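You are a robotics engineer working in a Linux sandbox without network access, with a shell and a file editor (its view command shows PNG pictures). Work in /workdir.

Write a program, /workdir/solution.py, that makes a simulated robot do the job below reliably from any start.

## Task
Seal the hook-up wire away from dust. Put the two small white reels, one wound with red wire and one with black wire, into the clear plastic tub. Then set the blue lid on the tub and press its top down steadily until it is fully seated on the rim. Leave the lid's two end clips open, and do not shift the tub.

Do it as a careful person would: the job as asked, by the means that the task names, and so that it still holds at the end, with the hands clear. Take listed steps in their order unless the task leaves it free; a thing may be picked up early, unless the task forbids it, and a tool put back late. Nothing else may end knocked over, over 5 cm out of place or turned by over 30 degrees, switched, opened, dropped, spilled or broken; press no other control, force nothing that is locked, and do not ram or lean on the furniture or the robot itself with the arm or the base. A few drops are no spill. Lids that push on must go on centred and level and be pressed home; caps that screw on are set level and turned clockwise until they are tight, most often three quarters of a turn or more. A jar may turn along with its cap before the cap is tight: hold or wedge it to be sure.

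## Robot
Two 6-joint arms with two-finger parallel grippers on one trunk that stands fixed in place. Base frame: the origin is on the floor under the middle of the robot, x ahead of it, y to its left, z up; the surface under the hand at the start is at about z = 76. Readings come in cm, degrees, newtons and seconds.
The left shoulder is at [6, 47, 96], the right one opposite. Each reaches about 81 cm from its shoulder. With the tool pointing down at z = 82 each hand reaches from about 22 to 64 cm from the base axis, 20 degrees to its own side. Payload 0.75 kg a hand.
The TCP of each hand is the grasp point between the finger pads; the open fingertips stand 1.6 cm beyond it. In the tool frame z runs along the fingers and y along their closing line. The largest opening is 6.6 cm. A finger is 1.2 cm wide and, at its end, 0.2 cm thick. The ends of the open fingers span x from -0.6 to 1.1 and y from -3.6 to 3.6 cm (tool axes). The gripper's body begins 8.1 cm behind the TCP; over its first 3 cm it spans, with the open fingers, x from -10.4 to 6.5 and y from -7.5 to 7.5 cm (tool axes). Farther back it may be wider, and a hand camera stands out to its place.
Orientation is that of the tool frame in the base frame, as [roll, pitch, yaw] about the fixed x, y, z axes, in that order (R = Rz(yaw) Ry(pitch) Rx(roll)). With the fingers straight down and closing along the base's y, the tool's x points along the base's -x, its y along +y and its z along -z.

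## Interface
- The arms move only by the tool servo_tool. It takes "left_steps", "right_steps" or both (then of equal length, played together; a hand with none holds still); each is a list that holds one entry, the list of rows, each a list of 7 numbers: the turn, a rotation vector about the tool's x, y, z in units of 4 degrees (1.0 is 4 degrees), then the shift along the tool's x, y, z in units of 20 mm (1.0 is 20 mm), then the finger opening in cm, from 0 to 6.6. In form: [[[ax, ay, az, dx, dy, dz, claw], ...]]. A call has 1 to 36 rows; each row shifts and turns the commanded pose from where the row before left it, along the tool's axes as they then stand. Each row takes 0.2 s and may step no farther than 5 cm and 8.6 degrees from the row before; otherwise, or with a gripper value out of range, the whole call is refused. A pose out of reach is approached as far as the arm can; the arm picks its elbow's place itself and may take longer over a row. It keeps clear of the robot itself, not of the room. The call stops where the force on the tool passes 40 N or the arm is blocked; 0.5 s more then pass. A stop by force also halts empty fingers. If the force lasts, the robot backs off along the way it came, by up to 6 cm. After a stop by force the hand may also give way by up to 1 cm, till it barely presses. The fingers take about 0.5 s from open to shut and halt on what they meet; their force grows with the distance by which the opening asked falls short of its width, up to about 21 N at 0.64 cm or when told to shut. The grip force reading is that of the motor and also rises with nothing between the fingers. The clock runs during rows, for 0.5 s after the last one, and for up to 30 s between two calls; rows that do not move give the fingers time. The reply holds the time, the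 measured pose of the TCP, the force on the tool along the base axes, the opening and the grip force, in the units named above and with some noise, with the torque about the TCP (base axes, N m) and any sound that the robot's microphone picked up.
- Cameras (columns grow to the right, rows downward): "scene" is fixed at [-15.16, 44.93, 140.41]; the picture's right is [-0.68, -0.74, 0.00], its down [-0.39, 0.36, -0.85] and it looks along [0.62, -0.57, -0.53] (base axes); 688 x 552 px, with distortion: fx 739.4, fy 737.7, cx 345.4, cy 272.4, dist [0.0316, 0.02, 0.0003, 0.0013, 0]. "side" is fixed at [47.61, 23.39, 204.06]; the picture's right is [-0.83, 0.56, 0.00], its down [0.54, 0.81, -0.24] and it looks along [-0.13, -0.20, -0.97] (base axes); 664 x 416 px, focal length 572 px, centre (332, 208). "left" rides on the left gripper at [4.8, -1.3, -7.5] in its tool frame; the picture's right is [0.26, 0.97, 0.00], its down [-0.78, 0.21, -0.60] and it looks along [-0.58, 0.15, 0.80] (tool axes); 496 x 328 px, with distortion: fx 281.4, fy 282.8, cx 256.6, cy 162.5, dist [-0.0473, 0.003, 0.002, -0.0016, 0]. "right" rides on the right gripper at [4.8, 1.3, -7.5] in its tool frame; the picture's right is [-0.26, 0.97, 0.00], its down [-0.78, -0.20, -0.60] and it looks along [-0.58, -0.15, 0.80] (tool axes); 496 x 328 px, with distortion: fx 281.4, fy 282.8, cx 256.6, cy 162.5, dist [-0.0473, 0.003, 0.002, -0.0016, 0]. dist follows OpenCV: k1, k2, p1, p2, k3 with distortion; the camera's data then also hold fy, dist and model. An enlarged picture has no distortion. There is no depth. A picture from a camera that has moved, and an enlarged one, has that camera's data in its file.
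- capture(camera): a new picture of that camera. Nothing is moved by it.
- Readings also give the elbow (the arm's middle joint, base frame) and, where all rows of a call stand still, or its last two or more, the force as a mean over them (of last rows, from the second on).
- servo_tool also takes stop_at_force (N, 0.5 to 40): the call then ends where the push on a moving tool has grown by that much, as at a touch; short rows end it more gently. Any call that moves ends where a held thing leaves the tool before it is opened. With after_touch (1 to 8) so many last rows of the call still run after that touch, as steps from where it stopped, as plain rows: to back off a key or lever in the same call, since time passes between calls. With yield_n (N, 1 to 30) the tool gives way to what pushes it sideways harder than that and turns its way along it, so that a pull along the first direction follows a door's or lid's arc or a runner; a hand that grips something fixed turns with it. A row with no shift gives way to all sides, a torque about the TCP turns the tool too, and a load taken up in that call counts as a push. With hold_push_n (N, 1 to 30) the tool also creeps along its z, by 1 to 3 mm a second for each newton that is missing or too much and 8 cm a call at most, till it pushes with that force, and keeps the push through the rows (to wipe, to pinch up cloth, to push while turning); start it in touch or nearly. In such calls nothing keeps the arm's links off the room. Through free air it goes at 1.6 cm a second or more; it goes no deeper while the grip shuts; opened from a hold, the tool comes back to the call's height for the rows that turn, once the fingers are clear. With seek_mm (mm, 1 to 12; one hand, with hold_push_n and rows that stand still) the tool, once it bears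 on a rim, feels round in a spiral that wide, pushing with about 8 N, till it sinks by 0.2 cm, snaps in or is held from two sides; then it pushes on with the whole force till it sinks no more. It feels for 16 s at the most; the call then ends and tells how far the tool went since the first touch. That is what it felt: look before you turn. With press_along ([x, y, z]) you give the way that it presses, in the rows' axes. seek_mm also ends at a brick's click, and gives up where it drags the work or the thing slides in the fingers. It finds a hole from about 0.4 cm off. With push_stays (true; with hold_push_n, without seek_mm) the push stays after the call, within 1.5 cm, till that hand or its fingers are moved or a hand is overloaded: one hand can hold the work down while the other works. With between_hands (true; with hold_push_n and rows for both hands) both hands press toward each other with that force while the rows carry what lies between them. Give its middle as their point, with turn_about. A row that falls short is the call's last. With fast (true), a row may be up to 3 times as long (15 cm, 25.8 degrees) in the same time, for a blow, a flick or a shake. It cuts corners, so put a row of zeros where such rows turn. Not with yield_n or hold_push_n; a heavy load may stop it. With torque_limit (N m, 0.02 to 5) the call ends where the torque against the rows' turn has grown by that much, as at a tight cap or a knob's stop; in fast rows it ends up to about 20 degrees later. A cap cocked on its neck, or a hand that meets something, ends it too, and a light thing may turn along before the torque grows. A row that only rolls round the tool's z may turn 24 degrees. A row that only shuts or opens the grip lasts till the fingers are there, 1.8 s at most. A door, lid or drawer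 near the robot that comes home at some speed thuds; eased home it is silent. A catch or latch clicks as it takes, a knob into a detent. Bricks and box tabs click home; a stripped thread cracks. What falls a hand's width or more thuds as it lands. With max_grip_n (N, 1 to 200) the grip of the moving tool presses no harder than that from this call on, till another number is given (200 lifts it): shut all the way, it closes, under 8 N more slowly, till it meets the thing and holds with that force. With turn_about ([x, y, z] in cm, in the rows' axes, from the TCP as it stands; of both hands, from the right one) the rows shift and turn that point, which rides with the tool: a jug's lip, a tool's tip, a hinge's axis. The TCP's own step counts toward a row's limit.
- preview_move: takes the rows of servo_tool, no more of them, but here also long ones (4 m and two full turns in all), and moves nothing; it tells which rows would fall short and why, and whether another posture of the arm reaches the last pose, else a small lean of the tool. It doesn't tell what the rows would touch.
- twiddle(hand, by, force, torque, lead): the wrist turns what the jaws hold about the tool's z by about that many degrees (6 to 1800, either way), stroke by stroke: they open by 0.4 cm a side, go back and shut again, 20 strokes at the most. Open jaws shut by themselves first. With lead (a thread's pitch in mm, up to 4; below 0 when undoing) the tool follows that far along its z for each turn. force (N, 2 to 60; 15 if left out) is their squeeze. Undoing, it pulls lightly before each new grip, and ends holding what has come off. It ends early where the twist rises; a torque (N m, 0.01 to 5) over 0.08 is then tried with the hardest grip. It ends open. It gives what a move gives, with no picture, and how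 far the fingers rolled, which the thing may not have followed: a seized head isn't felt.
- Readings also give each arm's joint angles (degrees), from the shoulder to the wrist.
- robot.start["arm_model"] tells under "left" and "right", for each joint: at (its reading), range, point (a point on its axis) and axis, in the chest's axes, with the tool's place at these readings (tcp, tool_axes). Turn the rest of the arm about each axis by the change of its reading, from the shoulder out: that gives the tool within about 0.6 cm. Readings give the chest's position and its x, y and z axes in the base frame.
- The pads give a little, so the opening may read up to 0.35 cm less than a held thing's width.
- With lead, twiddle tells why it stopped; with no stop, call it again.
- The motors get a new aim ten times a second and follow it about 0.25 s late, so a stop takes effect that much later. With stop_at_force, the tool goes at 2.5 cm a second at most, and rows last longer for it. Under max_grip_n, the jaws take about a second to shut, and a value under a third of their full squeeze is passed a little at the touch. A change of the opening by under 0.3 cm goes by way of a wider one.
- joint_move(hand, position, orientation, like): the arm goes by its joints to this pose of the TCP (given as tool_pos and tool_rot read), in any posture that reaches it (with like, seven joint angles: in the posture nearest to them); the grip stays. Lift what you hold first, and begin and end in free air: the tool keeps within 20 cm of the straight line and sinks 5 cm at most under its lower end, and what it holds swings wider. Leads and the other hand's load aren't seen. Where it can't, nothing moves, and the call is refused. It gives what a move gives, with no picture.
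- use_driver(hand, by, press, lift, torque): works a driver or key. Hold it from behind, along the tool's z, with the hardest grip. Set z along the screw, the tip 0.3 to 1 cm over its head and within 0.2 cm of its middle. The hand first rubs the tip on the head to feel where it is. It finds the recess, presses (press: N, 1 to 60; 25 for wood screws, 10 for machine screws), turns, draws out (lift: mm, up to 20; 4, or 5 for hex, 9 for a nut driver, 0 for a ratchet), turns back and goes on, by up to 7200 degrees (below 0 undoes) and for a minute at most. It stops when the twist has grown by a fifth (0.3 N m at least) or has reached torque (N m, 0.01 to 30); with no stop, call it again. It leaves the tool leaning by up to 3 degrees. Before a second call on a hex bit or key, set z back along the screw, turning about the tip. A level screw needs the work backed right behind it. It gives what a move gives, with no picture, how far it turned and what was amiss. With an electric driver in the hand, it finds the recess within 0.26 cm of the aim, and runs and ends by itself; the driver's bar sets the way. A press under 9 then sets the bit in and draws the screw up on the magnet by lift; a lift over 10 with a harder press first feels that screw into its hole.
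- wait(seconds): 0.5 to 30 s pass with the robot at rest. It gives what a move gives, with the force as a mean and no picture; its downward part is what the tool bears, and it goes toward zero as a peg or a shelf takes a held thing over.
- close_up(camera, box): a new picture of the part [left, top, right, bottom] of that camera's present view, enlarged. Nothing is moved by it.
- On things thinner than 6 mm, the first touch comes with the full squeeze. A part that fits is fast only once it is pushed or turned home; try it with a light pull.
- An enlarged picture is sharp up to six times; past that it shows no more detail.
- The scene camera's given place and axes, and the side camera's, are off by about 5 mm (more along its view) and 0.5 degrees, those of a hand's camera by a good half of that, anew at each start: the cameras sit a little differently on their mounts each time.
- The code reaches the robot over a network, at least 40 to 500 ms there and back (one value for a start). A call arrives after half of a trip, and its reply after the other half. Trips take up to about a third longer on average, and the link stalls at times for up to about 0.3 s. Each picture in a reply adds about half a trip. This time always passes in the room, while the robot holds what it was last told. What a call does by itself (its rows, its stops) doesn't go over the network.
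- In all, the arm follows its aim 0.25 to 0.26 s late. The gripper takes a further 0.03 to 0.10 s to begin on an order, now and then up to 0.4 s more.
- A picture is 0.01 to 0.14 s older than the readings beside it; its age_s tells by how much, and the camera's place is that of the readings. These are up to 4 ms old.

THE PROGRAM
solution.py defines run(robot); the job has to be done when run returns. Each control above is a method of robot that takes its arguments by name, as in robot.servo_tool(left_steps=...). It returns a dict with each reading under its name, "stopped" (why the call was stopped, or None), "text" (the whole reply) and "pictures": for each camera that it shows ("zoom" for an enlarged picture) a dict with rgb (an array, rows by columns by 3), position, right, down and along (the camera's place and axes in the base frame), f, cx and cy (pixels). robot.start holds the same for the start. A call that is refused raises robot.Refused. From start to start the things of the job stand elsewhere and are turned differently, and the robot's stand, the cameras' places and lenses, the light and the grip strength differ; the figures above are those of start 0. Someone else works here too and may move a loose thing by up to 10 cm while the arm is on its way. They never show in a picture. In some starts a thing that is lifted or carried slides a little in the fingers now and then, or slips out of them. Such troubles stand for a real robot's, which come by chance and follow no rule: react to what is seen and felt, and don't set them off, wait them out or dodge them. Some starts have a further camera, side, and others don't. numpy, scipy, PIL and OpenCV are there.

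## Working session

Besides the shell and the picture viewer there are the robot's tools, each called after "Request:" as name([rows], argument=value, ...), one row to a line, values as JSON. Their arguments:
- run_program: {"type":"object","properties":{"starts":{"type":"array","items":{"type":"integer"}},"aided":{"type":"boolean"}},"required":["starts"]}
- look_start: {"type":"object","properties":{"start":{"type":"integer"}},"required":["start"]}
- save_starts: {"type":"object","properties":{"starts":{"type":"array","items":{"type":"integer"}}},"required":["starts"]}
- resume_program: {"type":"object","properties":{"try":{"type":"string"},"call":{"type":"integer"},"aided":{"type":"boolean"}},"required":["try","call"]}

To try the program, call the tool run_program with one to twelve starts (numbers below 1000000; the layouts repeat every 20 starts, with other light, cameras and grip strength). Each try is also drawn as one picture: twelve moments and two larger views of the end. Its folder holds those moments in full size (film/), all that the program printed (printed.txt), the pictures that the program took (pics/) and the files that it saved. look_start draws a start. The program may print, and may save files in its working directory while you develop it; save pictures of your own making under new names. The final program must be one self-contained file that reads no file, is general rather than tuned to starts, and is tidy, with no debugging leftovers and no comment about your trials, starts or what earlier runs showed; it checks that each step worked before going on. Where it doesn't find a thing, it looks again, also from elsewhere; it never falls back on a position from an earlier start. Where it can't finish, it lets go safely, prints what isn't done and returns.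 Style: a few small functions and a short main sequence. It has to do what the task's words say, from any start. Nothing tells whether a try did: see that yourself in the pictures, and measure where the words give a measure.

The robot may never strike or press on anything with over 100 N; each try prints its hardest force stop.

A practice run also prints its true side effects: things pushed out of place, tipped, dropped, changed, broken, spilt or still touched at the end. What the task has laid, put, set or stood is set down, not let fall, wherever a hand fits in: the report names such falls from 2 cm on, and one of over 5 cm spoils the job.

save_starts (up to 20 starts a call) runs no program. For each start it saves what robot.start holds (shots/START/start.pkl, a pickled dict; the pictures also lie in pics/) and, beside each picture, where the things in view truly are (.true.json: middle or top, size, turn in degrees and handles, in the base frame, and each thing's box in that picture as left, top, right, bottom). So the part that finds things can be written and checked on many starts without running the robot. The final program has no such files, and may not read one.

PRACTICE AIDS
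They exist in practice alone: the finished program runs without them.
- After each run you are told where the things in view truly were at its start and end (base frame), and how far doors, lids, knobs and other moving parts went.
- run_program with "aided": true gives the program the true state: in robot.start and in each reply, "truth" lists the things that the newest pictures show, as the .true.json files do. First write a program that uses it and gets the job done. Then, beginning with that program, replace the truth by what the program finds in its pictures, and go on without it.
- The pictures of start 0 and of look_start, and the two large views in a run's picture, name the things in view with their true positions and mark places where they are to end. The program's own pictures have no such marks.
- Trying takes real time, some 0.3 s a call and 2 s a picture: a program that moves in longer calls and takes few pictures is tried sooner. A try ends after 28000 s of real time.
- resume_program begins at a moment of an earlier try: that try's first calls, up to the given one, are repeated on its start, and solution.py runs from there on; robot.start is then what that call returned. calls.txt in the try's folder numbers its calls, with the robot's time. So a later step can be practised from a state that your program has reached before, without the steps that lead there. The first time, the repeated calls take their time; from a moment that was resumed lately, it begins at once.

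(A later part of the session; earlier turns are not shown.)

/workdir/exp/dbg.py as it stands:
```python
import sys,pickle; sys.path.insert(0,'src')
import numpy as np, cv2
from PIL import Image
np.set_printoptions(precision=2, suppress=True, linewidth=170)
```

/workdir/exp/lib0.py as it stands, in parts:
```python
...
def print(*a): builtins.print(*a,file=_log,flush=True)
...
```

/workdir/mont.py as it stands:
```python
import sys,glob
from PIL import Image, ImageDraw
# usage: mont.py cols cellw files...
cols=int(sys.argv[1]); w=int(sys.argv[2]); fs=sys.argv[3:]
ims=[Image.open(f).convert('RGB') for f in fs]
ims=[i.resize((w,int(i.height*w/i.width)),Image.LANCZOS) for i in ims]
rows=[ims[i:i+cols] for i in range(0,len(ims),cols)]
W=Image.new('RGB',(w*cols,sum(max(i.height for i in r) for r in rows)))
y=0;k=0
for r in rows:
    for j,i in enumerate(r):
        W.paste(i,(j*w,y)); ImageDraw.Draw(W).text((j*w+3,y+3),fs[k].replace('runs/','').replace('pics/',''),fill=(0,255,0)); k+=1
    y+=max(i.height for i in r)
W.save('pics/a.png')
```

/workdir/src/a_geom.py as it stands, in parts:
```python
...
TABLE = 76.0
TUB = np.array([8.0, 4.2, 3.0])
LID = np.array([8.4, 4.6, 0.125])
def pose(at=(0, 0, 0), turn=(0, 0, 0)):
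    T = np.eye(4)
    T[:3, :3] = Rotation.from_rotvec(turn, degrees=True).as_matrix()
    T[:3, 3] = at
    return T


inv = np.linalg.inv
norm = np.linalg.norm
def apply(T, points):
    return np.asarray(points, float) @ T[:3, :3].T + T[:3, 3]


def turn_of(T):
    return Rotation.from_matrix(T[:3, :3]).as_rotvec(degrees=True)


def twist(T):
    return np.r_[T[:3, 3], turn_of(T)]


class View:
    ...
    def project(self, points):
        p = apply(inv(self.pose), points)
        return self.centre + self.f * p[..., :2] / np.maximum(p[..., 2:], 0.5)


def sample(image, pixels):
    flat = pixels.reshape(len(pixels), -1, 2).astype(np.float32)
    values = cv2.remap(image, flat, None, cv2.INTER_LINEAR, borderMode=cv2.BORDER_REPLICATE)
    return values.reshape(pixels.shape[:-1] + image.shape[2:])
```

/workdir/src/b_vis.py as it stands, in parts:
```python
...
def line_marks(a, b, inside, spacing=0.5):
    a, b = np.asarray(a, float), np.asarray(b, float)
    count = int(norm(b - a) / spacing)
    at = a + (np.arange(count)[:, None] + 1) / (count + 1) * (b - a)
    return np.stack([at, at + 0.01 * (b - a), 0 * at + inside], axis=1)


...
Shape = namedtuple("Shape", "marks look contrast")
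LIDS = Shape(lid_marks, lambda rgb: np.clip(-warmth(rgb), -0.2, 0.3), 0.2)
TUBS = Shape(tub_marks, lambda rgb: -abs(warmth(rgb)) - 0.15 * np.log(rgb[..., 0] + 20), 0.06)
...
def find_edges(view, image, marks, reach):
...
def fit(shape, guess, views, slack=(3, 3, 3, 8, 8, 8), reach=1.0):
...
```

View /workdir/pics/a.png

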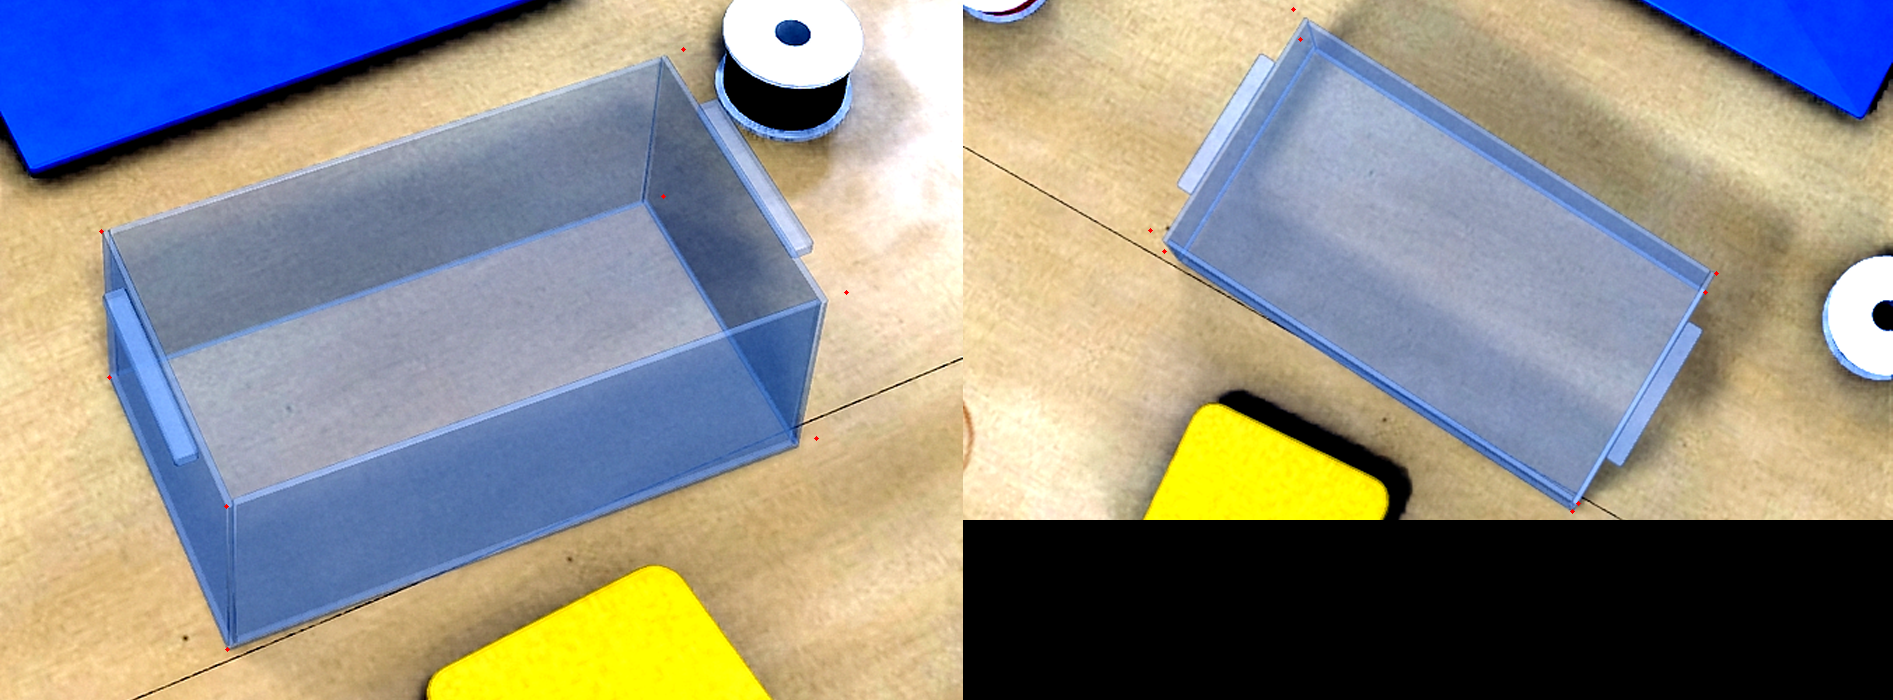

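```bash
cd /workdir; sed -i 's/TUB = np.array(\[8.0/TUB = np.array([7.7/' src/a_geom.py; python3 exp/v2.py | head -4; cat > exp/v5.py <<'E'
from dbg import *
from b_vis import *
from scipy.optimize import least_squares
def fm(x,g=3.3):
    x1,x0,t,a,b,c,d,z,gg=x; M=[]
    for s in (1,-1):
        S=np.array([1,s,1]); ins=S*(0,g+.6,0)
        M+= [line_marks(S*(x1,g+gg,z),S*(x0,g+gg,z),ins,abs(x1-x0)/5.5),
             line_marks(S*(x1,g+t,z),S*(x1+2*a,g+t+2*b,z-2),ins,2*norm([a,b,1])/10.5),
             line_marks(S*(x0,g+gg,z),S*(x0-2*c,g+gg+2*d,z-2),ins,2*norm([c,d,1])/10.5)]
    return np.concatenate(M)
look=lambda rgb:-np.minimum(rgb.max(axis=2),150)
X0=np.array([.6,-.6,.2,.5,.4,.33,.05,1.6,0]); X=X0.copy()
V=[]
for i in range(20):
    S=pickle.load(open(f'shots/{i}/start.pkl','rb'))
    for side in ('left','right'):
        v=View(S['pictures'][side]); tool=pose(S[side+'_tool_pos'],Rotation.from_euler('xyz',S[side+'_tool_rot'],degrees=True).as_rotvec(degrees=True))
        v.pose=inv(tool)@v.pose; V.append(v)
for it in range(3):
    sh=Shape(lambda eye:fm(X),look,40); E=[];P=[];su=[]
    for v in V:
        T,s=fit(sh,pose(),[v],slack=[.3]*6,reach=.6); su+=s
        E.append(find_edges(v,look(v.rgb),apply(T,fm(X)),8)); P.append(twist(T))
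    def res(y):
        m=fm(y[:9])[:,0]; p=y[9:].reshape(-1,6)
        return np.concatenate([np.sum((e[0]-v.project(apply(pose(q[:3],q[3:]),m)))*e[1],1) for e,v,q in zip(E,V,p)]+[(p/.3).ravel()*.3,(y[:9]-X0)*[1,1,1,1,1,1,1,3,3]])
    s=least_squares(res,np.r_[X,np.ravel(P)],loss='soft_l1',f_scale=1,max_nfev=15); X=s.x[:9]
    p=s.x[9:].reshape(-1,6); print(X,np.median(abs(s.fun)),p[::2].mean(0),p[1::2].mean(0),p.std(0)); print(np.array(su))
print(np.mean([twist(v.pose) for v in V[::2]],0),np.std([twist(v.pose) for v in V[::2]],0))
E
python3 exp/v5.py
```

```text
scene tub lid [-1.07 -0.29 -0.91] [-0.1  -0.26 -0.08] [1.] (array([ 0.01,  0.04, -0.02,  0.02]), np.float64(0.05320688010433325))
scene spares tub [-1.03 -0.26 -0.92] [-0.32  0.44  0.27] [1.] (array([ 0.03, -0.  ]), np.float64(0.10037642613518732))
side tub lid [0.17 0.38 0.35] [ 0.08 -0.72  0.11] [1.] (array([-0.  ,  0.  , -0.01, -0.  ]), np.float64(0.030941710845226168))
side spares tub [ 0.12  0.37 -0.09] [ 0.63 -0.19  0.11] [1.] (array([0.03, 0.35]), np.float64(0.06139567851556283))
[ 0.47 -0.39  0.    0.22 -0.04  0.37  0.09  2.04 -0.05] 0.32297941680278686 [ 0.45 -0.05 -0.82 -0.11 -0.03  0.07] [ 0.32 -0.   -0.7   0.18 -0.05 -0.2 ] [0.23 0.21 0.26 0.16 0.07 0.21]
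[0.52 0.5  0.5  0.5  0.58 0.48 0.42 0.52 0.54 0.52 0.54 0.5  0.48 0.5  0.38 0.52 0.42 0.48 0.56 0.62 0.48 0.58 0.42 0.5  0.52 0.52 0.48 0.48 0.52 0.48 0.56 0.5  0.46
 0.5  0.5  0.5  0.44 0.52 0.48 0.5 ]
[ 0.78 -0.2   0.11  0.27  0.07  0.29  0.05  1.77  0.09] 0.22113879642932527 [ 0.07  0.   -0.04 -0.13  0.04  0.11] [-0.05 -0.07  0.13  0.08  0.06 -0.42] [0.24 0.23 0.28 0.55 0.34 0.61]
[0.62 0.7  0.62 0.54 0.54 0.66 0.7  0.56 0.72 0.7  0.64 0.64 0.64 0.72 0.72 0.62 0.46 0.64 0.72 0.54 0.72 0.72 0.62 0.72 0.74 0.54 0.74 0.66 0.66 0.72 0.6  0.68 0.64
 0.68 0.52 0.72 0.68 0.54 0.72 0.62]
[ 0.87 -0.08  0.09  0.25  0.23  0.34  0.08  1.53 -0.01] 0.10696545622490078 [ 0.08 -0.03 -0.09 -0.01 -0.01  0.07] [-0.05 -0.03  0.07  0.04  0.01 -0.08] [0.24 0.21 0.28 0.27 0.23 0.28]
[0.98 0.96 0.96 0.98 0.94 0.94 1.   0.96 0.98 1.   0.96 1.   0.98 0.98 1.   0.96 0.8  0.98 1.   0.96 1.   0.98 0.96 0.98 1.   0.94 1.   1.   0.96 0.96 0.98 1.   0.94
 0.98 0.88 0.98 1.   0.98 1.   0.94]
[  4.83  -1.29  -7.49 -31.15 -23.95  72.42] [0.04 0.03 0.01 0.06 0.05 0.07]
```

```bash
cd /workdir; sed -i 's/X0=np.array(.*); X=X0.copy()/X0=np.array([.87,-.08,.12,.25,.25,.34,.08,1.6,0]); X=X0.copy()/; s/for it in range(3)/for it in range(2)/' exp/v5.py; python3 exp/v5.py | tail -4; cat > exp/v6.py <<'E'
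from dbg import *
from b_vis import *
import json,re
from scipy.spatial.transform import Rotation as Rot
def load(f):
    d=json.load(open(f+'.json')); d['rgb']=np.array(Image.open(f+'.png').convert('RGB')); return View(d)
def down(yaw): return Rot.from_euler('z', yaw, degrees=True).as_matrix() @ np.diag([-1., 1, -1])
out=[]
for f,P,t,yaw,ax in (('015',[40.15,15,99.07],52,-90,0),('023',[36,8,100],50,0,1)):
    v=load(f'runs/005_start1/pics/{f}_zoom'); T=np.eye(4); T[:3,:3]=Rot.from_euler('y',-t,degrees=True).as_matrix()@down(yaw); T[:3,3]=P
    a,z=np.meshgrid(np.arange(-12,10,1/30),np.arange(-17,4,1/30)); g=np.zeros(a.shape+(3,)); g[...,ax]=a; g[...,2]=z
    im=np.clip(sample(v.rgb,v.project(apply(T,g)))*2,0,255).astype(np.uint8)
    for x in range(-12,10):
        for zz in range(-17,4): cv2.circle(im,((x+12)*30,(zz+17)*30),2 if x%5==0 and zz%5==0 else 1,(255,0,0) if x==0 or zz==0 else (0,255,0),-1)
    out.append(im)
Image.fromarray(np.hstack(out)).save('pics/a.png')
E
python3 exp/v6.py
```

```text
[ 0.89 -0.05  0.22  0.21  0.42  0.34  0.08  1.51 -0.02] 0.07500004035189121 [ 0.07 -0.03 -0.1  -0.   -0.03  0.1 ] [-0.07 -0.02  0.06  0.08  0.02 -0.1 ] [0.24 0.21 0.28 0.21 0.19 0.23]
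[1.   1.   1.   1.   1.   1.   1.   1.   1.   1.   1.   1.   1.   1.   1.   1.   0.78 1.   1.   1.   1.   1.   1.   1.   1.   1.   1.   1.   1.   1.   1.   1.   0.96
 1.   0.98 1.   1.   1.   1.   1.  ]
[  4.83  -1.29  -7.49 -31.15 -23.95  72.42] [0.04 0.03 0.01 0.06 0.05 0.07]
```

View /workdir/pics/a.png

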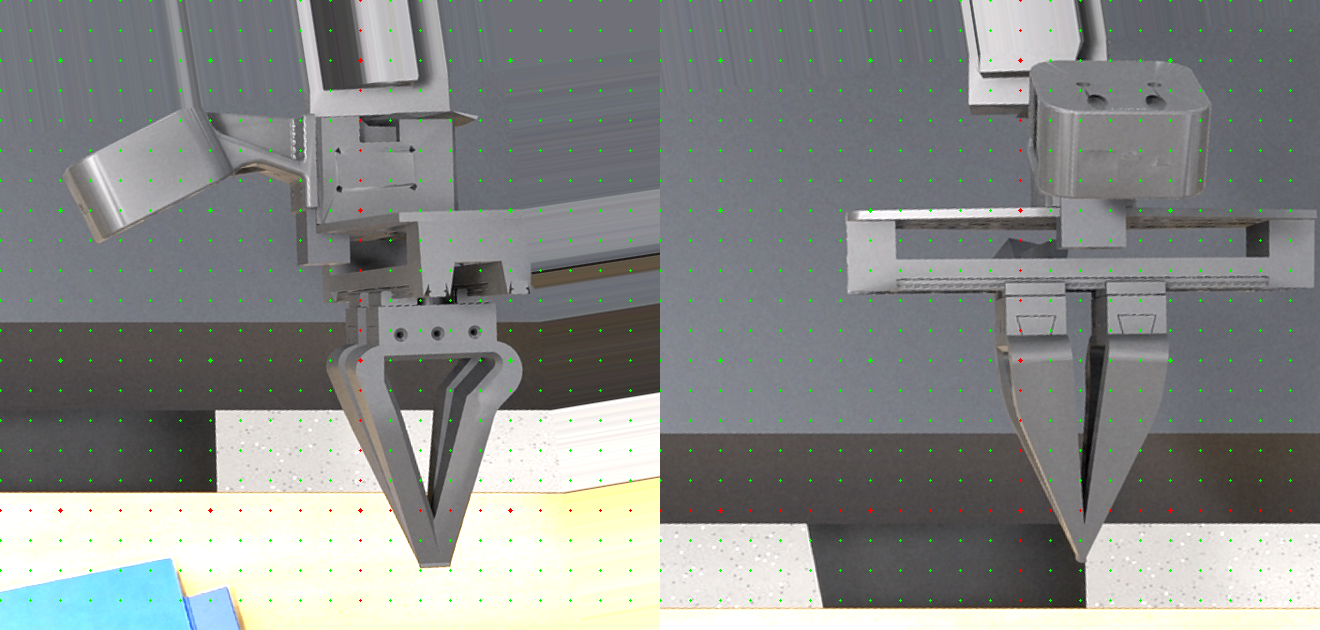

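```bash
cd /workdir
cat > src/c_hand.py <<'E'
from b_vis import *
OPEN = 6.6
TIP = np.array([0.42, 0, 1.55])

def finger_marks(eye):
    marks = []
    for side in (1, -1):
        edges = [[(0.89, 3.28, 1.55), (-0.05, 3.28, 1.55)], [(0.89, 3.52, 1.55), (1.31, 4.36, -0.45)],
                 [(-0.05, 3.28, 1.55), (-0.73, 3.44, -0.45)]]
        marks += [line_marks(*np.multiply(e, (1, side, 1)), (0.3, 3.8 * side, 0), 0.18) for e in edges]
    return np.concatenate(marks)

FINGERS = Shape(finger_marks, lambda rgb: -np.minimum(rgb.max(axis=2), 150), 40)

def downward(yaw):
    return pose(turn=(0, 0, yaw)) @ pose(turn=(0, 180, 0))

class Hand:
    def __init__(self, robot, side):
        self.robot, self.side, self.reply, self.claw = robot, side, robot.start, OPEN
        self.bend = np.eye(4)
        view = View(robot.start["pictures"][side])
        self.mount = inv(fit(FINGERS, self.pose(), [view], [0.3] * 6, 0.7)[0]) @ view.pose

    def read(self, name):
        return self.reply[f"{self.side}_{name}"]

    def pose(self):
        turn = Rotation.from_euler("xyz", self.read("tool_rot"), degrees=True).as_rotvec(degrees=True)
        return pose(self.read("tool_pos")) @ self.bend @ pose(turn=turn)

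    def step(self, shift=(0, 0, 0), turn=(0, 0, 0), speed=2.5, **options):
        start = inv(self.bend) @ self.pose()
        count = int(np.ceil(max(norm(shift) / speed, norm(turn) / (3 * speed), 1)))
        rows = []
        for k in range(count):
            axes = (start @ pose(turn=np.multiply(turn, k / count)))[:3, :3]
            rows.append([*np.divide(turn, 4 * count), *(axes.T @ shift / (2 * count)), self.claw])
        for k in range(0, count, 36):
            self.reply = self.robot.servo_tool(**{self.side + "_steps": [np.array(rows[k:k + 36]).tolist()]}, **options)
            if self.reply["stopped"]:
                return False
        return True

    def go(self, target, within=0.7, speed=2.5):
        for k in range(12):
            now = self.pose()
            shift, turn = target[:3, 3] - now[:3, 3], turn_of(inv(now) @ target)
            if norm(shift) < within and norm(turn) < 5 * within:
                break
            if not self.step(shift, turn, min(speed, 0.1 + norm(shift) / 3 + norm(turn) / 9)):
                return False
        print('go', k, shift, turn, self.read('wrist_force'), self.reply['time'])
        return True

    def grip(self, opening):
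        self.claw = opening
        self.step()

    def view(self):
        view = View(self.robot.capture(camera=self.side)["pictures"][self.side])
        view.pose = self.pose() @ self.mount
        return view
E
cat > build.py <<'E'
import re,sys
out=''
for f in sys.argv[1:]:
    out+=re.sub(r'^from [a-z]_\w+ import \*\n','',open(f).read(),flags=re.M)+'\n'
open('solution.py','w').write(out)
E
cat > exp/e1.py <<'E'
import builtins
np.set_printoptions(precision=2, suppress=True, linewidth=160)
_log=open('log.txt','w')
def print(*a): builtins.print(*a,file=_log,flush=True)
def truth(r): return {t['name']:t for t in r['truth']}
def show(r,tag=''):
    T=truth(r); print(tag,[(n[:8],T[n]['centre'],T[n].get('yaw'),T[n].get('tilt'),T[n].get('now'),T[n].get('foot_top_z')) for n in ['tub lid','left lid clip','right lid clip','spares tub'] if n in T])
def zoom(robot,cam,P,half):
    v=View(robot.start['pictures'][cam]); u=v.project(P); h=half*v.f/norm(P-v.pose[:3,3])
    r=robot.close_up(camera=cam,box=[int(max(0,u[0]-h)),int(max(0,u[1]-h*.8)),int(min(v.size[0],u[0]+h)),int(min(v.size[1],u[1]+h*.8))]); show(r,'zoom')
    return View(r['pictures']['zoom'])
def level(H,T):
    H.bend=pose(turn=np.degrees(np.cross(T[:3,2],(0,0,1))))@H.bend
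def see(H,shape,guess):
    v=H.view(); T,s=fit(shape,guess,[v],reach=2.5); rel=inv(H.pose())@T; level(H,T); print('see',s,twist(H.pose()@rel),turn_of(H.bend)); return H.pose()@rel
def run(robot):
    H=Hand(robot,'left'); R=Hand(robot,'right'); R.go(pose((30,-40,105))@downward(0))
    GR=pose((-9.65,0,0.13),(0,-15,0))@downward(0)@pose((-.35,0,-1.05))
    t=truth(robot.start)['spares tub']; tub=pose(t['centre'],(0,0,t['yaw']%180-180))
    H.go(tub@pose((0,0,13))@GR); tub=see(H,TUBS,tub)
    H.go(tub@pose((0,0,8))@GR); tub=see(H,TUBS,tub)
    t=truth(H.reply)['tub lid']; lid=pose([*t['centre'][:2],76.575],(0,0,t['yaw']))
    H.go(lid@pose((0,0,12))@GR); lid=see(H,LIDS,lid)
    H.go(lid@pose((0,0,4))@GR,.2); lid=see(H,LIDS,lid)
    H.go(lid@pose((0,0,1))@GR,.1); H.go(lid@GR,.08); zoom(robot,'scene',lid[:3,3]+(0,9,1),5)
    H.grip(0); H.grip(0); print(H.read('opening'))
    H.go(lid@pose((0,0,12))@GR,speed=1)
    held,s=fit(LIDS,H.pose()@inv(GR),[H.view()]); print(s,twist(GR@inv(H.pose())@held)); G2=inv(held)@H.pose()
    eye=View(robot.start['pictures']['scene']).pose[:3,3]; P=np.array([40,5,94.]); d=eye-P
    el=np.degrees(np.arctan2(d[2],d[0]))
    for e in (el,el+30):
        H.go(pose(P,(0,-e,0))@pose(turn=(0,0,-90))@G2,speed=1); L=H.pose()@inv(G2)
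        zoom(robot,'scene',L[:3,3],12); zoom(robot,'scene',apply(L,(7,0,0)),5)
    H.go(tub@pose((0,0,12))@G2,speed=1)
    held,s=fit(LIDS,H.pose()@inv(GR),[H.view()]); print(s,twist(GR@inv(H.pose())@held)); G2=inv(held)@H.pose()
    for z in (6,4.2,3.7,3.4,3.1):
        H.go(tub@pose((0,0,z))@G2,.08,speed=.5); zoom(robot,'scene',tub[:3,3]+(0,0,2),13)
    H.view(); H.grip(5.5); show(H.reply,'released'); H.go(pose((0,0,6))@H.pose()); zoom(robot,'scene',tub[:3,3]+(0,0,2),13); H.view()
    H.grip(0); H.go(tub@pose((0,0,8))@downward(0)@pose(-TIP)); H.go(tub@pose((0,0,4.2))@downward(0)@pose(-TIP),.2)
    for k in range(16):
        H.step((0,0,-.4),speed=.2); print(H.pose()[:3,3],H.read('wrist_force'),H.reply['stopped'],[l for l in H.reply['text'].split('\n') if not l.startswith(('left','right','chest','time'))]); show(H.reply)
        if H.reply['stopped']: break
    H.go(pose((0,0,10))@H.pose()); zoom(robot,'scene',tub[:3,3]+(0,0,2),13)
E
python3 build.py src/a_geom.py src/b_vis.py src/c_hand.py exp/e1.py
```

```text
(no output)
```

Request:
run_program(starts=[16], aided=true)

```text
start 16: the program ran to its end; ended at 119 s after 110 calls; force stops 2, the hardest at 42 N; side effects: none; picture: runs/007_start16/film.png
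truly, at the start (base frame, cm): red wire reel middle [46.3, -19.0, 77.2], turned -109.0 degrees; spares tub middle [44.2, 8.5, 79.0], turned 76.0 degrees; black wire reel middle [32.2, 18.4, 77.2], turned 152.0 degrees; right lid clip middle [32.0, -4.5, 76.7], turned to 99.9 degrees (shut 0.0, open 100.0); tub lid middle [32.0, 5.0, 76.3], turned -90.0 degrees; left lid clip middle [32.0, 14.5, 76.7], turned to 99.9 degrees (shut 0.0, open 100.0); sponge middle [57.5, 2.5, 76.9]; transmitter bind button middle [62.4, 15.7, 80.2], slid to -0.0 (shut 0.0, open 0.2); fourth motor middle [55.5, 42.8, 83.4], turned to 0.0 degrees (shut 0.0, open 360.0); red arming switch middle [63.6, 27.9, 81.4], turned to -22.0 degrees (shut -22.0, open 22.0); yaw stick middle [68.1, 15.9, 82.3], turned to 0.0 degrees (shut -26.0, open 26.0)
truly, at the end (base frame, cm): red wire reel middle [46.3, -19.0, 77.2], turned -109.0 degrees; spares tub middle [45.2, 7.6, 79.0], turned 76.0 degrees; black wire reel middle [32.2, 18.4, 77.2], turned 152.0 degrees; tub lid middle [45.1, 7.6, 81.9], turned -104.0 degrees; right lid clip middle [42.9, -1.6, 82.3], turned to 100.0 degrees (shut 0.0, open 100.0); left lid clip middle [47.4, 16.8, 82.3], turned to 100.0 degrees (shut 0.0, open 100.0); sponge middle [57.5, 2.5, 76.9]; transmitter bind button middle [62.4, 15.7, 80.2], slid to -0.0 (shut 0.0, open 0.2); yaw stick middle [68.1, 15.9, 82.3], turned to 0.0 degrees (shut -26.0, open 26.0); red arming switch middle [63.6, 27.9, 81.4], turned to -22.0 degrees (shut -22.0, open 22.0); radio transmitter middle [71.9, 20.5, 78.3], turned -98.0 degrees; green power board middle [70.0, 0.0, 76.2], turned -84.0 degrees; throttle stick middle [68.1, 26.0, 81.9], turned to -26.0 degrees (shut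 -26.0, open 26.0); fourth motor middle [55.5, 42.8, 83.4], turned to 0.0 degrees (shut 0.0, open 360.0); soldering iron middle [78.8, -15.5, 80.4], turned -90.0 degrees; steel parts dish middle [62.5, -34.0, 78.1], turned -90.0 degrees
truly, parts that move: right lid clip turns from 0 (shut) to 100 (open) degrees: 99.9 at the start, 99.9 to 100 on the way, 100 at the end; left lid clip turns from 0 (shut) to 100 (open) degrees: 99.9 at the start, 97.9 to 100 on the way, 100 at the end; transmitter bind button slides from 0 (shut) to 2 (open) mm: -0 at the start, -0 to -0 on the way, -0 at the end; fourth motor turns from 0 (shut) to 360 (open) degrees: 0 at the start, 0 to 0 on the way, 0 at the end; red arming switch turns from -22 (shut) to 22 (open) degrees: -22 at the start, -22 to -22 on the way, -22 at the end; yaw stick turns from -26 (shut) to 26 (open) degrees: 0 at the start, 0 to 0 on the way, 0 at the end; transmitter power switch turns from -22 (shut) to 22 (open) degrees: -22 at the start, -22 to -22 on the way, -22 at the end; throttle stick turns from -26 (shut) to 26 (open) degrees: -26 at the start, -26 to -26 on the way, -26 at the end
```

```bash
cd /workdir; sed "s/, None//g; s/'left lid'/L/; s/'right li'/R/" runs/007_start16/log.txt | cut -c1-210; python3 mont.py 3 600 $(ls runs/007_start16/pics/*zoom.png | sed -n '1,5p;10,12p') $(ls runs/007_start16/pics/*left.png | tail -3 | head -1)
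```

```text
go 1 [-0.28 -0.13  0.18] [0.5 0.1 0. ] [10.6, 3.9, 3.5] 3.5
go 1 [ 0.21 -0.06 -0.22] [ 0.23 -0.2   0.1 ] [-17.9, 9.6, -3.4] 7.0
see [np.float64(0.8557692307692307)] [  44.7     8.13   79.2    -0.     -0.   -102.06] [ 2.33 -1.51  0.  ]
go 1 [-0.37  0.25 -0.52] [ 0.2   0.5  -0.42] [4.1, -3.6, 5.5] 8.5
see [np.float64(0.8846153846153846)] [  44.82    8.14   79.26    0.      0.   -101.7 ] [ 2.24 -1.41 -0.  ]
go 2 [0.03 0.03 0.06] [ 0.17 -0.04 -0.01] [12.2, -12.0, -2.1] 11.9
see [np.float64(0.8245614035087719)] [ 32.59   4.72  76.74   0.     0.   -87.13] [ 2.06 -1.38  0.  ]
go 2 [0.11 0.02 0.03] [ 0.02  0.12 -0.1 ] [3.3, -2.3, 6.7] 14.6
see [np.float64(1.0)] [ 32.82   4.86  76.61   0.    -0.   -86.48] [ 1.89 -1.06 -0.  ]
go 1 [-0.02  0.05  0.06] [-0.15 -0.13 -0.24] [3.0, -3.8, 5.1] 16.2
zoom [('tub lid', [32.0, 5.0, 76.3], -90.0, 0, [76.0, 76.7]), (L, [32.0, 14.5, 76.7], 99.9), (R, [32.0, -4.5, 76.7], 99.9), ('spares t', [44.2, 8.5, 79.0], 76.0, 0, [76.0, 82.0])]
4.29
go 2 [-0.05 -0.05  0.07] [-0.07 -0.22  0.05] [0.6, 0.3, -8.9] 30.5
[np.float64(0.7192982456140351)] [-0.02  0.06 -0.51  0.12  1.74  0.01]
go 2 [ 0.02  0.14 -0.49] [0.6  0.44 0.16] [8.1, -8.6, 0.3] 36.0
zoom [('tub lid', [39.7, 4.4, 94.8], -93.0, 50, [91.0, 98.6]), (L, [39.9, 13.9, 94.9], 98.7), (R, [39.1, -5.0, 95.1], 100.0), ('spares t', [44.2, 8.5, 79.0], 76.0, 0, [76.0, 82.0])]
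zoom [('tub lid', [39.7, 4.4, 94.8], -93.0, 50, [91.0, 98.6]), (L, [39.9, 13.9, 94.9], 98.7), (R, [39.0, -5.0, 95.1], 100.0), ('spares t', [44.2, 8.5, 79.0], 76.0, 0, [76.0, 82.0])]
go 2 [ 0.01  0.01 -0.07] [ 0.23  0.01 -0.16] [-0.2, 0.1, 4.4] 40.3
zoom [('tub lid', [39.0, 3.8, 94.9], -94.0, 80, [90.1, 99.6]), (L, [39.4, 13.3, 94.7], 99.5), (R, [38.0, -5.7, 95.1], 100.0), ('spares t', [44.2, 8.5, 79.0], 76.0, 0, [76.0, 82.0])]
zoom [('tub lid', [39.0, 3.8, 94.9], -94.0, 80, [90.1, 99.6]), (L, [39.4, 13.3, 94.7], 99.6), (R, [38.0, -5.7, 95.1], 100.0), ('spares t', [44.2, 8.5, 79.0], 76.0, 0, [76.0, 82.0])]
go 2 [-0.03  0.1   0.05] [-0.17  0.19  0.06] [-18.5, 10.2, -4.0] 47.9
[np.float64(0.7192982456140351)] [-0.16  0.05 -0.65  0.02  2.15  0.02]
go 11 [ 0.02 -0.03  0.11] [-0.19 -0.11  0.29] [8.1, -4.8, -5.2] 62.4
zoom [('tub lid', [44.1, 8.5, 84.6], -104.0, 1, [84.0, 85.2]), (L, [46.5, 17.7, 85.1], 98.1), (R, [41.8, -0.7, 84.8], 100.0), ('spares t', [44.2, 8.5, 79.0], 76.0, 0, [76.0, 82.0])]
go 3 [ 0.01 -0.02  0.07] [0.01 0.09 0.28] [-7.4, 4.4, 1.5] 66.4
zoom [('tub lid', [44.1, 8.5, 82.9], -104.0, 1, [82.4, 83.4]), (L, [46.5, 17.7, 83.3], 98.1), (R, [41.8, -0.7, 83.1], 100.0), ('spares t', [44.2, 8.5, 79.0], 76.0, 0, [76.0, 82.0])]
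go 2 [ 0.03 -0.04  0.01] [-0.02 -0.31 -0.09] [-0.7, 0.7, 3.8] 68.6
zoom [('tub lid', [44.1, 8.5, 82.4], -105.0, 1, [81.9, 83.0]), (L, [46.5, 17.7, 82.9], 98.4), (R, [41.7, -0.7, 82.6], 100.0), ('spares t', [44.2, 8.5, 79.0], 76.0, 0, [76.0, 82.0])]
go 11 [-0.06  0.07  0.11] [ 0.28 -0.31 -0.09] [12.4, -6.8, -3.2] 80.1
zoom [('tub lid', [44.2, 8.4, 82.1], -105.0, 1, [81.6, 82.6]), (L, [46.6, 17.6, 82.5], 98.4), (R, [41.8, -0.8, 82.2], 100.0), ('spares t', [44.2, 8.5, 79.0], 75.0, 0, [76.0, 82.0])]
go 11 [-0.14  0.02 -0.06] [ 0.28 -0.11  0.19] [-4.4, 1.8, 3.1] 91.1
zoom [('tub lid', [44.2, 8.4, 82.0], -104.0, 1, [81.6, 82.5]), (L, [46.6, 17.6, 82.4], 98.6), (R, [41.9, -0.8, 82.3], 100.0), ('spares t', [44.2, 8.4, 79.0], 76.0, 0, [76.0, 82.0])]
released [('tub lid', [44.2, 8.4, 81.9], -104.0, 0, [81.6, 82.3]), (L, [46.5, 17.6, 82.3], 100.0), (R, [41.8, -0.8, 82.3], 100.0), ('spares t', [44.2, 8.4, 79.0], 76.0, 0, [76.0, 82.0])]
go 2 [-0.05 -0.01  0.  ] [-0.2  -0.2   0.29] [-2.9, 1.5, -9.7] 95.1
zoom [('tub lid', [44.1, 8.4, 81.9], -103.0, 0, [81.6, 82.3]), (L, [46.2, 17.7, 82.3], 100.0), (R, [41.9, -0.8, 82.3], 100.0), ('spares t', [44.1, 8.5, 79.0], 77.0, 0, [76.0, 82.0])]
go 2 [-0.1   0.13 -0.23] [ 0.45 -0.37 -0.11] [-7.2, 9.3, 1.3] 99.5
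go 2 [0.04 0.12 0.09] [-0.05  0.23 -0.01] [4.3, -5.3, 4.7] 101.8
[44.73  7.72 84.53] [1.3, -2.2, 3.6] None ['stops so far: 1, the hardest at 40 N']
 [('tub lid', [44.1, 8.4, 81.9], -103.0, 0, [81.6, 82.3]), (L, [46.2, 17.7, 82.3], 100.0), (R, [41.9, -0.8, 82.3], 100.0), ('spares t', [44.1, 8.5, 79.0], 77.0, 0, [76.0, 82.0])]
[44.74  7.7  84.25] [4.5, -5.1, 5.7] None ['stops so far: 1, the hardest at 40 N']
 [('tub lid', [44.1, 8.4, 81.9], -103.0, 0, [81.6, 82.3]), (L, [46.2, 17.7, 82.3], 100.0), (R, [41.9, -0.8, 82.3], 100.0), ('spares t', [44.1, 8.5, 79.0], 77.0, 0, [76.0, 82.0])]
[44.74  7.72 83.92] [6.6, -6.9, 9.9] None ['stops so far: 1, the hardest at 40 N']
 [('tub lid', [44.1, 8.4, 81.9], -103.0, 0, [81.6, 82.3]), (L, [46.2, 17.7, 82.3], 100.0), (R, [41.9, -0.8, 82.3], 100.0), ('spares t', [44.1, 8.5, 79.0], 77.0, 0, [76.0, 82.0])]
[44.77  7.7  83.9 ] [8.6, -9.0, 14.5] None ['stops so far: 1, the hardest at 40 N']
 [('tub lid', [44.1, 8.4, 81.9], -103.0, 0, [81.6, 82.3]), (L, [46.3, 17.6, 82.3], 100.0), (R, [41.9, -0.8, 82.3], 100.0), ('spares t', [44.1, 8.4, 79.0], 77.0, 0, [76.0, 82.0])]
[44.84  7.66 83.87] [11.7, -10.8, 17.6] None ['stops so far: 1, the hardest at 40 N']
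 [('tub lid', [44.1, 8.4, 81.9], -103.0, 0, [81.6, 82.3]), (L, [46.3, 17.6, 82.3], 100.0), (R, [41.9, -0.9, 82.3], 100.0), ('spares t', [44.2, 8.4, 79.0], 77.0, 0, [76.0, 82.0])]
[44.89  7.62 83.87] [8.4, -8.6, 19.5] None ['stops so far: 1, the hardest at 40 N']
 [('tub lid', [44.2, 8.3, 81.9], -103.0, 0, [81.6, 82.3]), (L, [46.4, 17.5, 82.3], 100.0), (R, [42.0, -0.9, 82.3], 100.0), ('spares t', [44.2, 8.3, 79.0], 77.0, 0, [76.0, 82.0])]
[44.96  7.54 83.88] [8.6, -8.8, 21.7] None ['stops so far: 1, the hardest at 40 N']
 [('tub lid', [44.3, 8.2, 81.9], -103.0, 0, [81.6, 82.3]), (L, [46.5, 17.5, 82.3], 100.0), (R, [42.1, -1.0, 82.3], 100.0), ('spares t', [44.3, 8.3, 79.0], 77.0, 0, [76.0, 82.0])]
[45.04  7.48 83.88] [5.7, -5.2, 26.1] None ['stops so far: 1, the hardest at 40 N']
 [('tub lid', [44.3, 8.1, 81.9], -103.0, 0, [81.6, 82.3]), (L, [46.5, 17.4, 82.3], 100.0), (R, [42.2, -1.1, 82.3], 100.0), ('spares t', [44.4, 8.2, 79.0], 77.0, 0, [76.0, 82.0])]
[45.09  7.4  83.86] [5.7, -5.6, 27.1] None ['stops so far: 1, the hardest at 40 N']
 [('tub lid', [44.4, 8.1, 81.9], -103.0, 0, [81.6, 82.3]), (L, [46.6, 17.3, 82.3], 100.0), (R, [42.2, -1.2, 82.2], 100.0), ('spares t', [44.4, 8.1, 79.0], 77.0, 0, [76.0, 82.0])]
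[45.22  7.31 83.86] [9.1, -8.5, 32.6] None ['stops so far: 1, the hardest at 40 N']
 [('tub lid', [44.5, 8.0, 81.9], -103.0, 0, [81.6, 82.3]), (L, [46.7, 17.2, 82.2], 100.0), (R, [42.3, -1.3, 82.2], 100.0), ('spares t', [44.5, 8.0, 79.0], 77.0, 0, [76.0, 82.0])]
[45.29  7.23 83.86] [5.4, -4.5, 33.7] None ['stops so far: 1, the hardest at 40 N']
 [('tub lid', [44.6, 7.9, 81.9], -103.0, 0, [81.6, 82.3]), (L, [46.8, 17.1, 82.2], 100.0), (R, [42.4, -1.3, 82.2], 100.0), ('spares t', [44.6, 7.9, 79.0], 77.0, 0, [76.0, 82.0])]
[45.37  7.15 83.83] [7.6, -7.9, 37.4] None ['stops so far: 1, the hardest at 40 N']
 [('tub lid', [44.7, 7.8, 81.9], -103.0, 0, [81.6, 82.3]), (L, [46.9, 17.0, 82.2], 100.0), (R, [42.5, -1.4, 82.2], 100.0), ('spares t', [44.7, 7.8, 79.0], 77.0, 0, [76.0, 82.0])]
[45.47  7.06 83.98] [-12.3, 12.8, -1.7] stopped in row 2 (left hand): the force on the tool passed its limit at 42 N (the readings are from after the stop); the commanded pose is now the measured one ['stops so
 [('tub lid', [45.1, 7.6, 81.9], -104.0, 0, [81.6, 82.3]), (L, [47.4, 16.8, 82.3], 100.0), (R, [42.9, -1.6, 82.3], 100.0), ('spares t', [45.2, 7.6, 79.0], 76.0, 0, [76.0, 82.0])]
go 2 [-0.07  0.02 -0.28] [ 0.22 -0.01  0.3 ] [17.0, -16.4, 0.2] 118.5
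zoom [('tub lid', [45.1, 7.6, 81.9], -104.0, 0, [81.6, 82.3]), (L, [47.4, 16.8, 82.3], 100.0), (R, [42.9, -1.6, 82.3], 100.0), ('spares t', [45.2, 7.6, 79.0], 76.0, 0, [76.0, 82.0])]
```

View /workdir/pics/a.png

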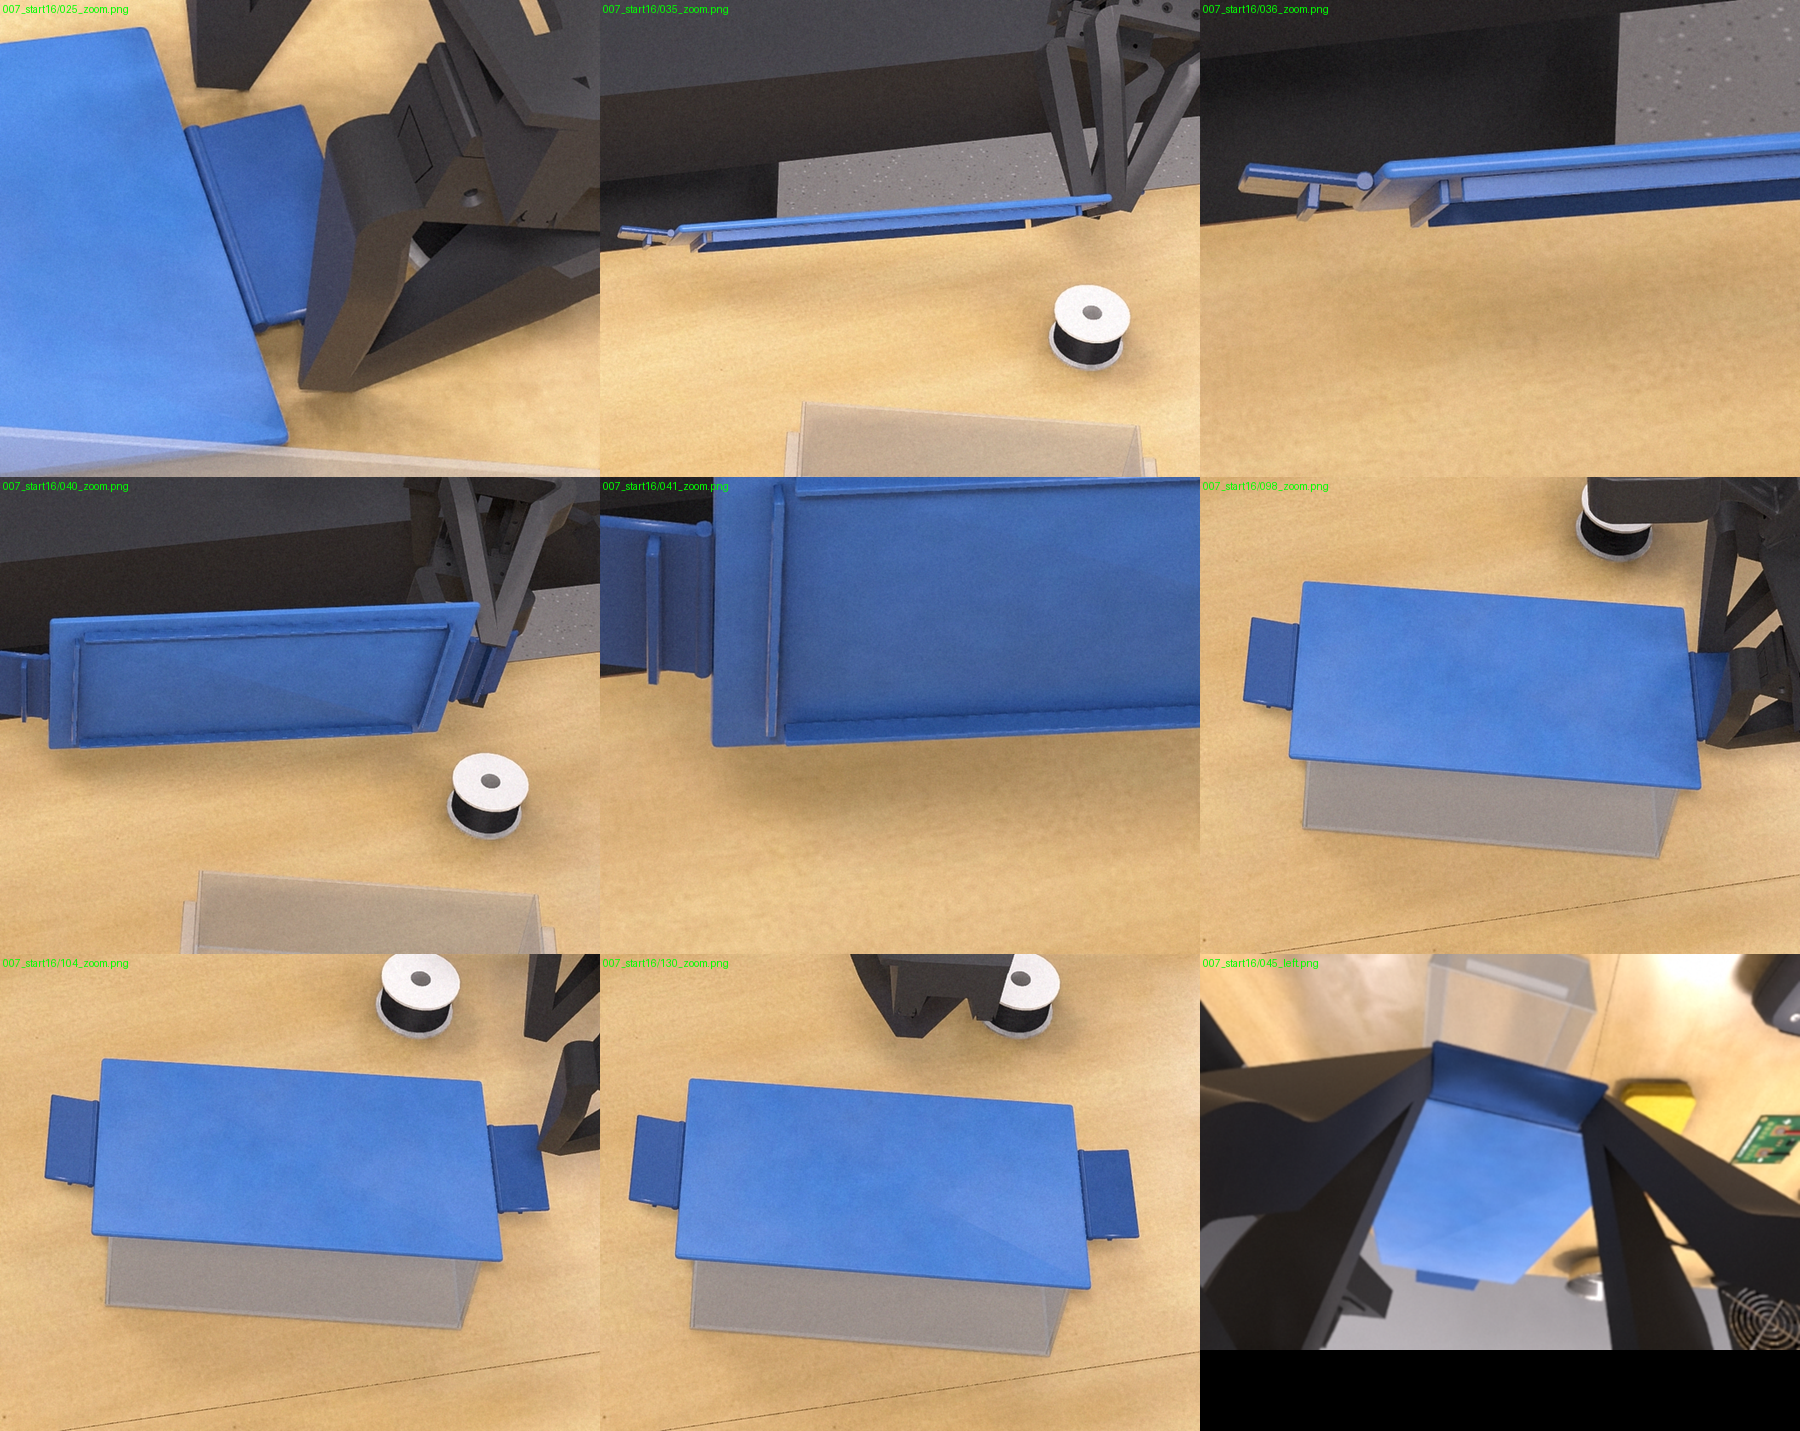

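```bash
cd /workdir; cat >> exp/dbg.py <<'E'
import json
def loadpic(f):
    f=f.replace('.png',''); d=json.load(open(f+'.json')); d['rgb']=np.array(Image.open(f+'.png').convert('RGB')); return d
E
cat > exp/v7.py <<'E'
from dbg import *
from b_vis import *
R='runs/007_start16/pics/'
for f,P,y in (('104',[44.1,8.4],-103),('130',[45.1,7.6],-104)):
    v=View(loadpic(R+f+'_zoom'))
    L,s=fit(LIDS,pose(P+[82.2],(0,0,y)),[v],reach=2); B,s2=fit(TUBS,L@pose((0,0,-3.15)),[v],reach=.3,slack=(.3,.001,.3,.001,.001,.5)); print(twist(L),s,twist(inv(B)@L),s2)
v=View(loadpic(R+'040_zoom'))
best=None
for dy in (-1,0,1):
  for dz in (-1,0,1):
    L,s=fit(LIDS,pose([39,3.8+dy,95+dz],(0,0,-4))@pose(turn=(0,-80,0))@pose(turn=(0,0,-90)),[v],reach=1.5)
    if best is None or s[0]>best[1]: best=L,s[0]
L=best[0]; print(twist(L),best[1])
out=[]
for z in (-.53,):
    a,b=np.meshgrid(np.arange(-9,9,.01),np.arange(-4.8,4.8,.015)); g=np.stack([a,b,0*a+z],-1)
    im=np.clip(sample(v.rgb,v.project(apply(L,g)))*1.8,0,255).astype(np.uint8)
    for x in (-7.5,-7.25,-7,0,7,7.25,7.5):
        for y in (-4,-3.75,-3.5,0,3.5,3.75,4): cv2.circle(im,(int((x+9)*100),int((y+4.8)/.015)),1,(255,0,0),-1)
    out.append(im)
Image.fromarray(np.vstack(out)).save('pics/a.png')
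E
python3 exp/v7.py; grep -n "" runs/007_start16/calls.txt | sed -n '78,92p' | tr '\n' ';'
```

```text
[  43.03    8.13   81.57    0.37   -0.66 -103.1 ] [np.float64(1.0)] [ 0.03 -0.    3.04  0.    0.   -0.01] [np.float64(0.46153846153846156)]
[  44.13    7.3    81.57    0.39   -0.68 -103.73] [np.float64(1.0)] [ 0.04  0.    3.04  0.    0.   -0.02] [np.float64(0.5652173913043478)]
[ 37.81   3.49  94.35  59.09 -65.33 -75.99] 0.8947368421052632
78:78 87.5 s servo_tool;79:79 88.4 s servo_tool;80:80 89.3 s servo_tool;81:81 90.2 s servo_tool;82:82 91.1 s servo_tool;83:83 91.2 s close_up;84:84 91.4 s capture;85:85 92.6 s servo_tool;86:86 93.8 s servo_tool;87:87 95.1 s servo_tool;88:88 95.2 s close_up;89:89 95.5 s capture;90:90 96.8 s servo_tool;91:91 98.3 s servo_tool;92:92 99.5 s servo_tool;
```

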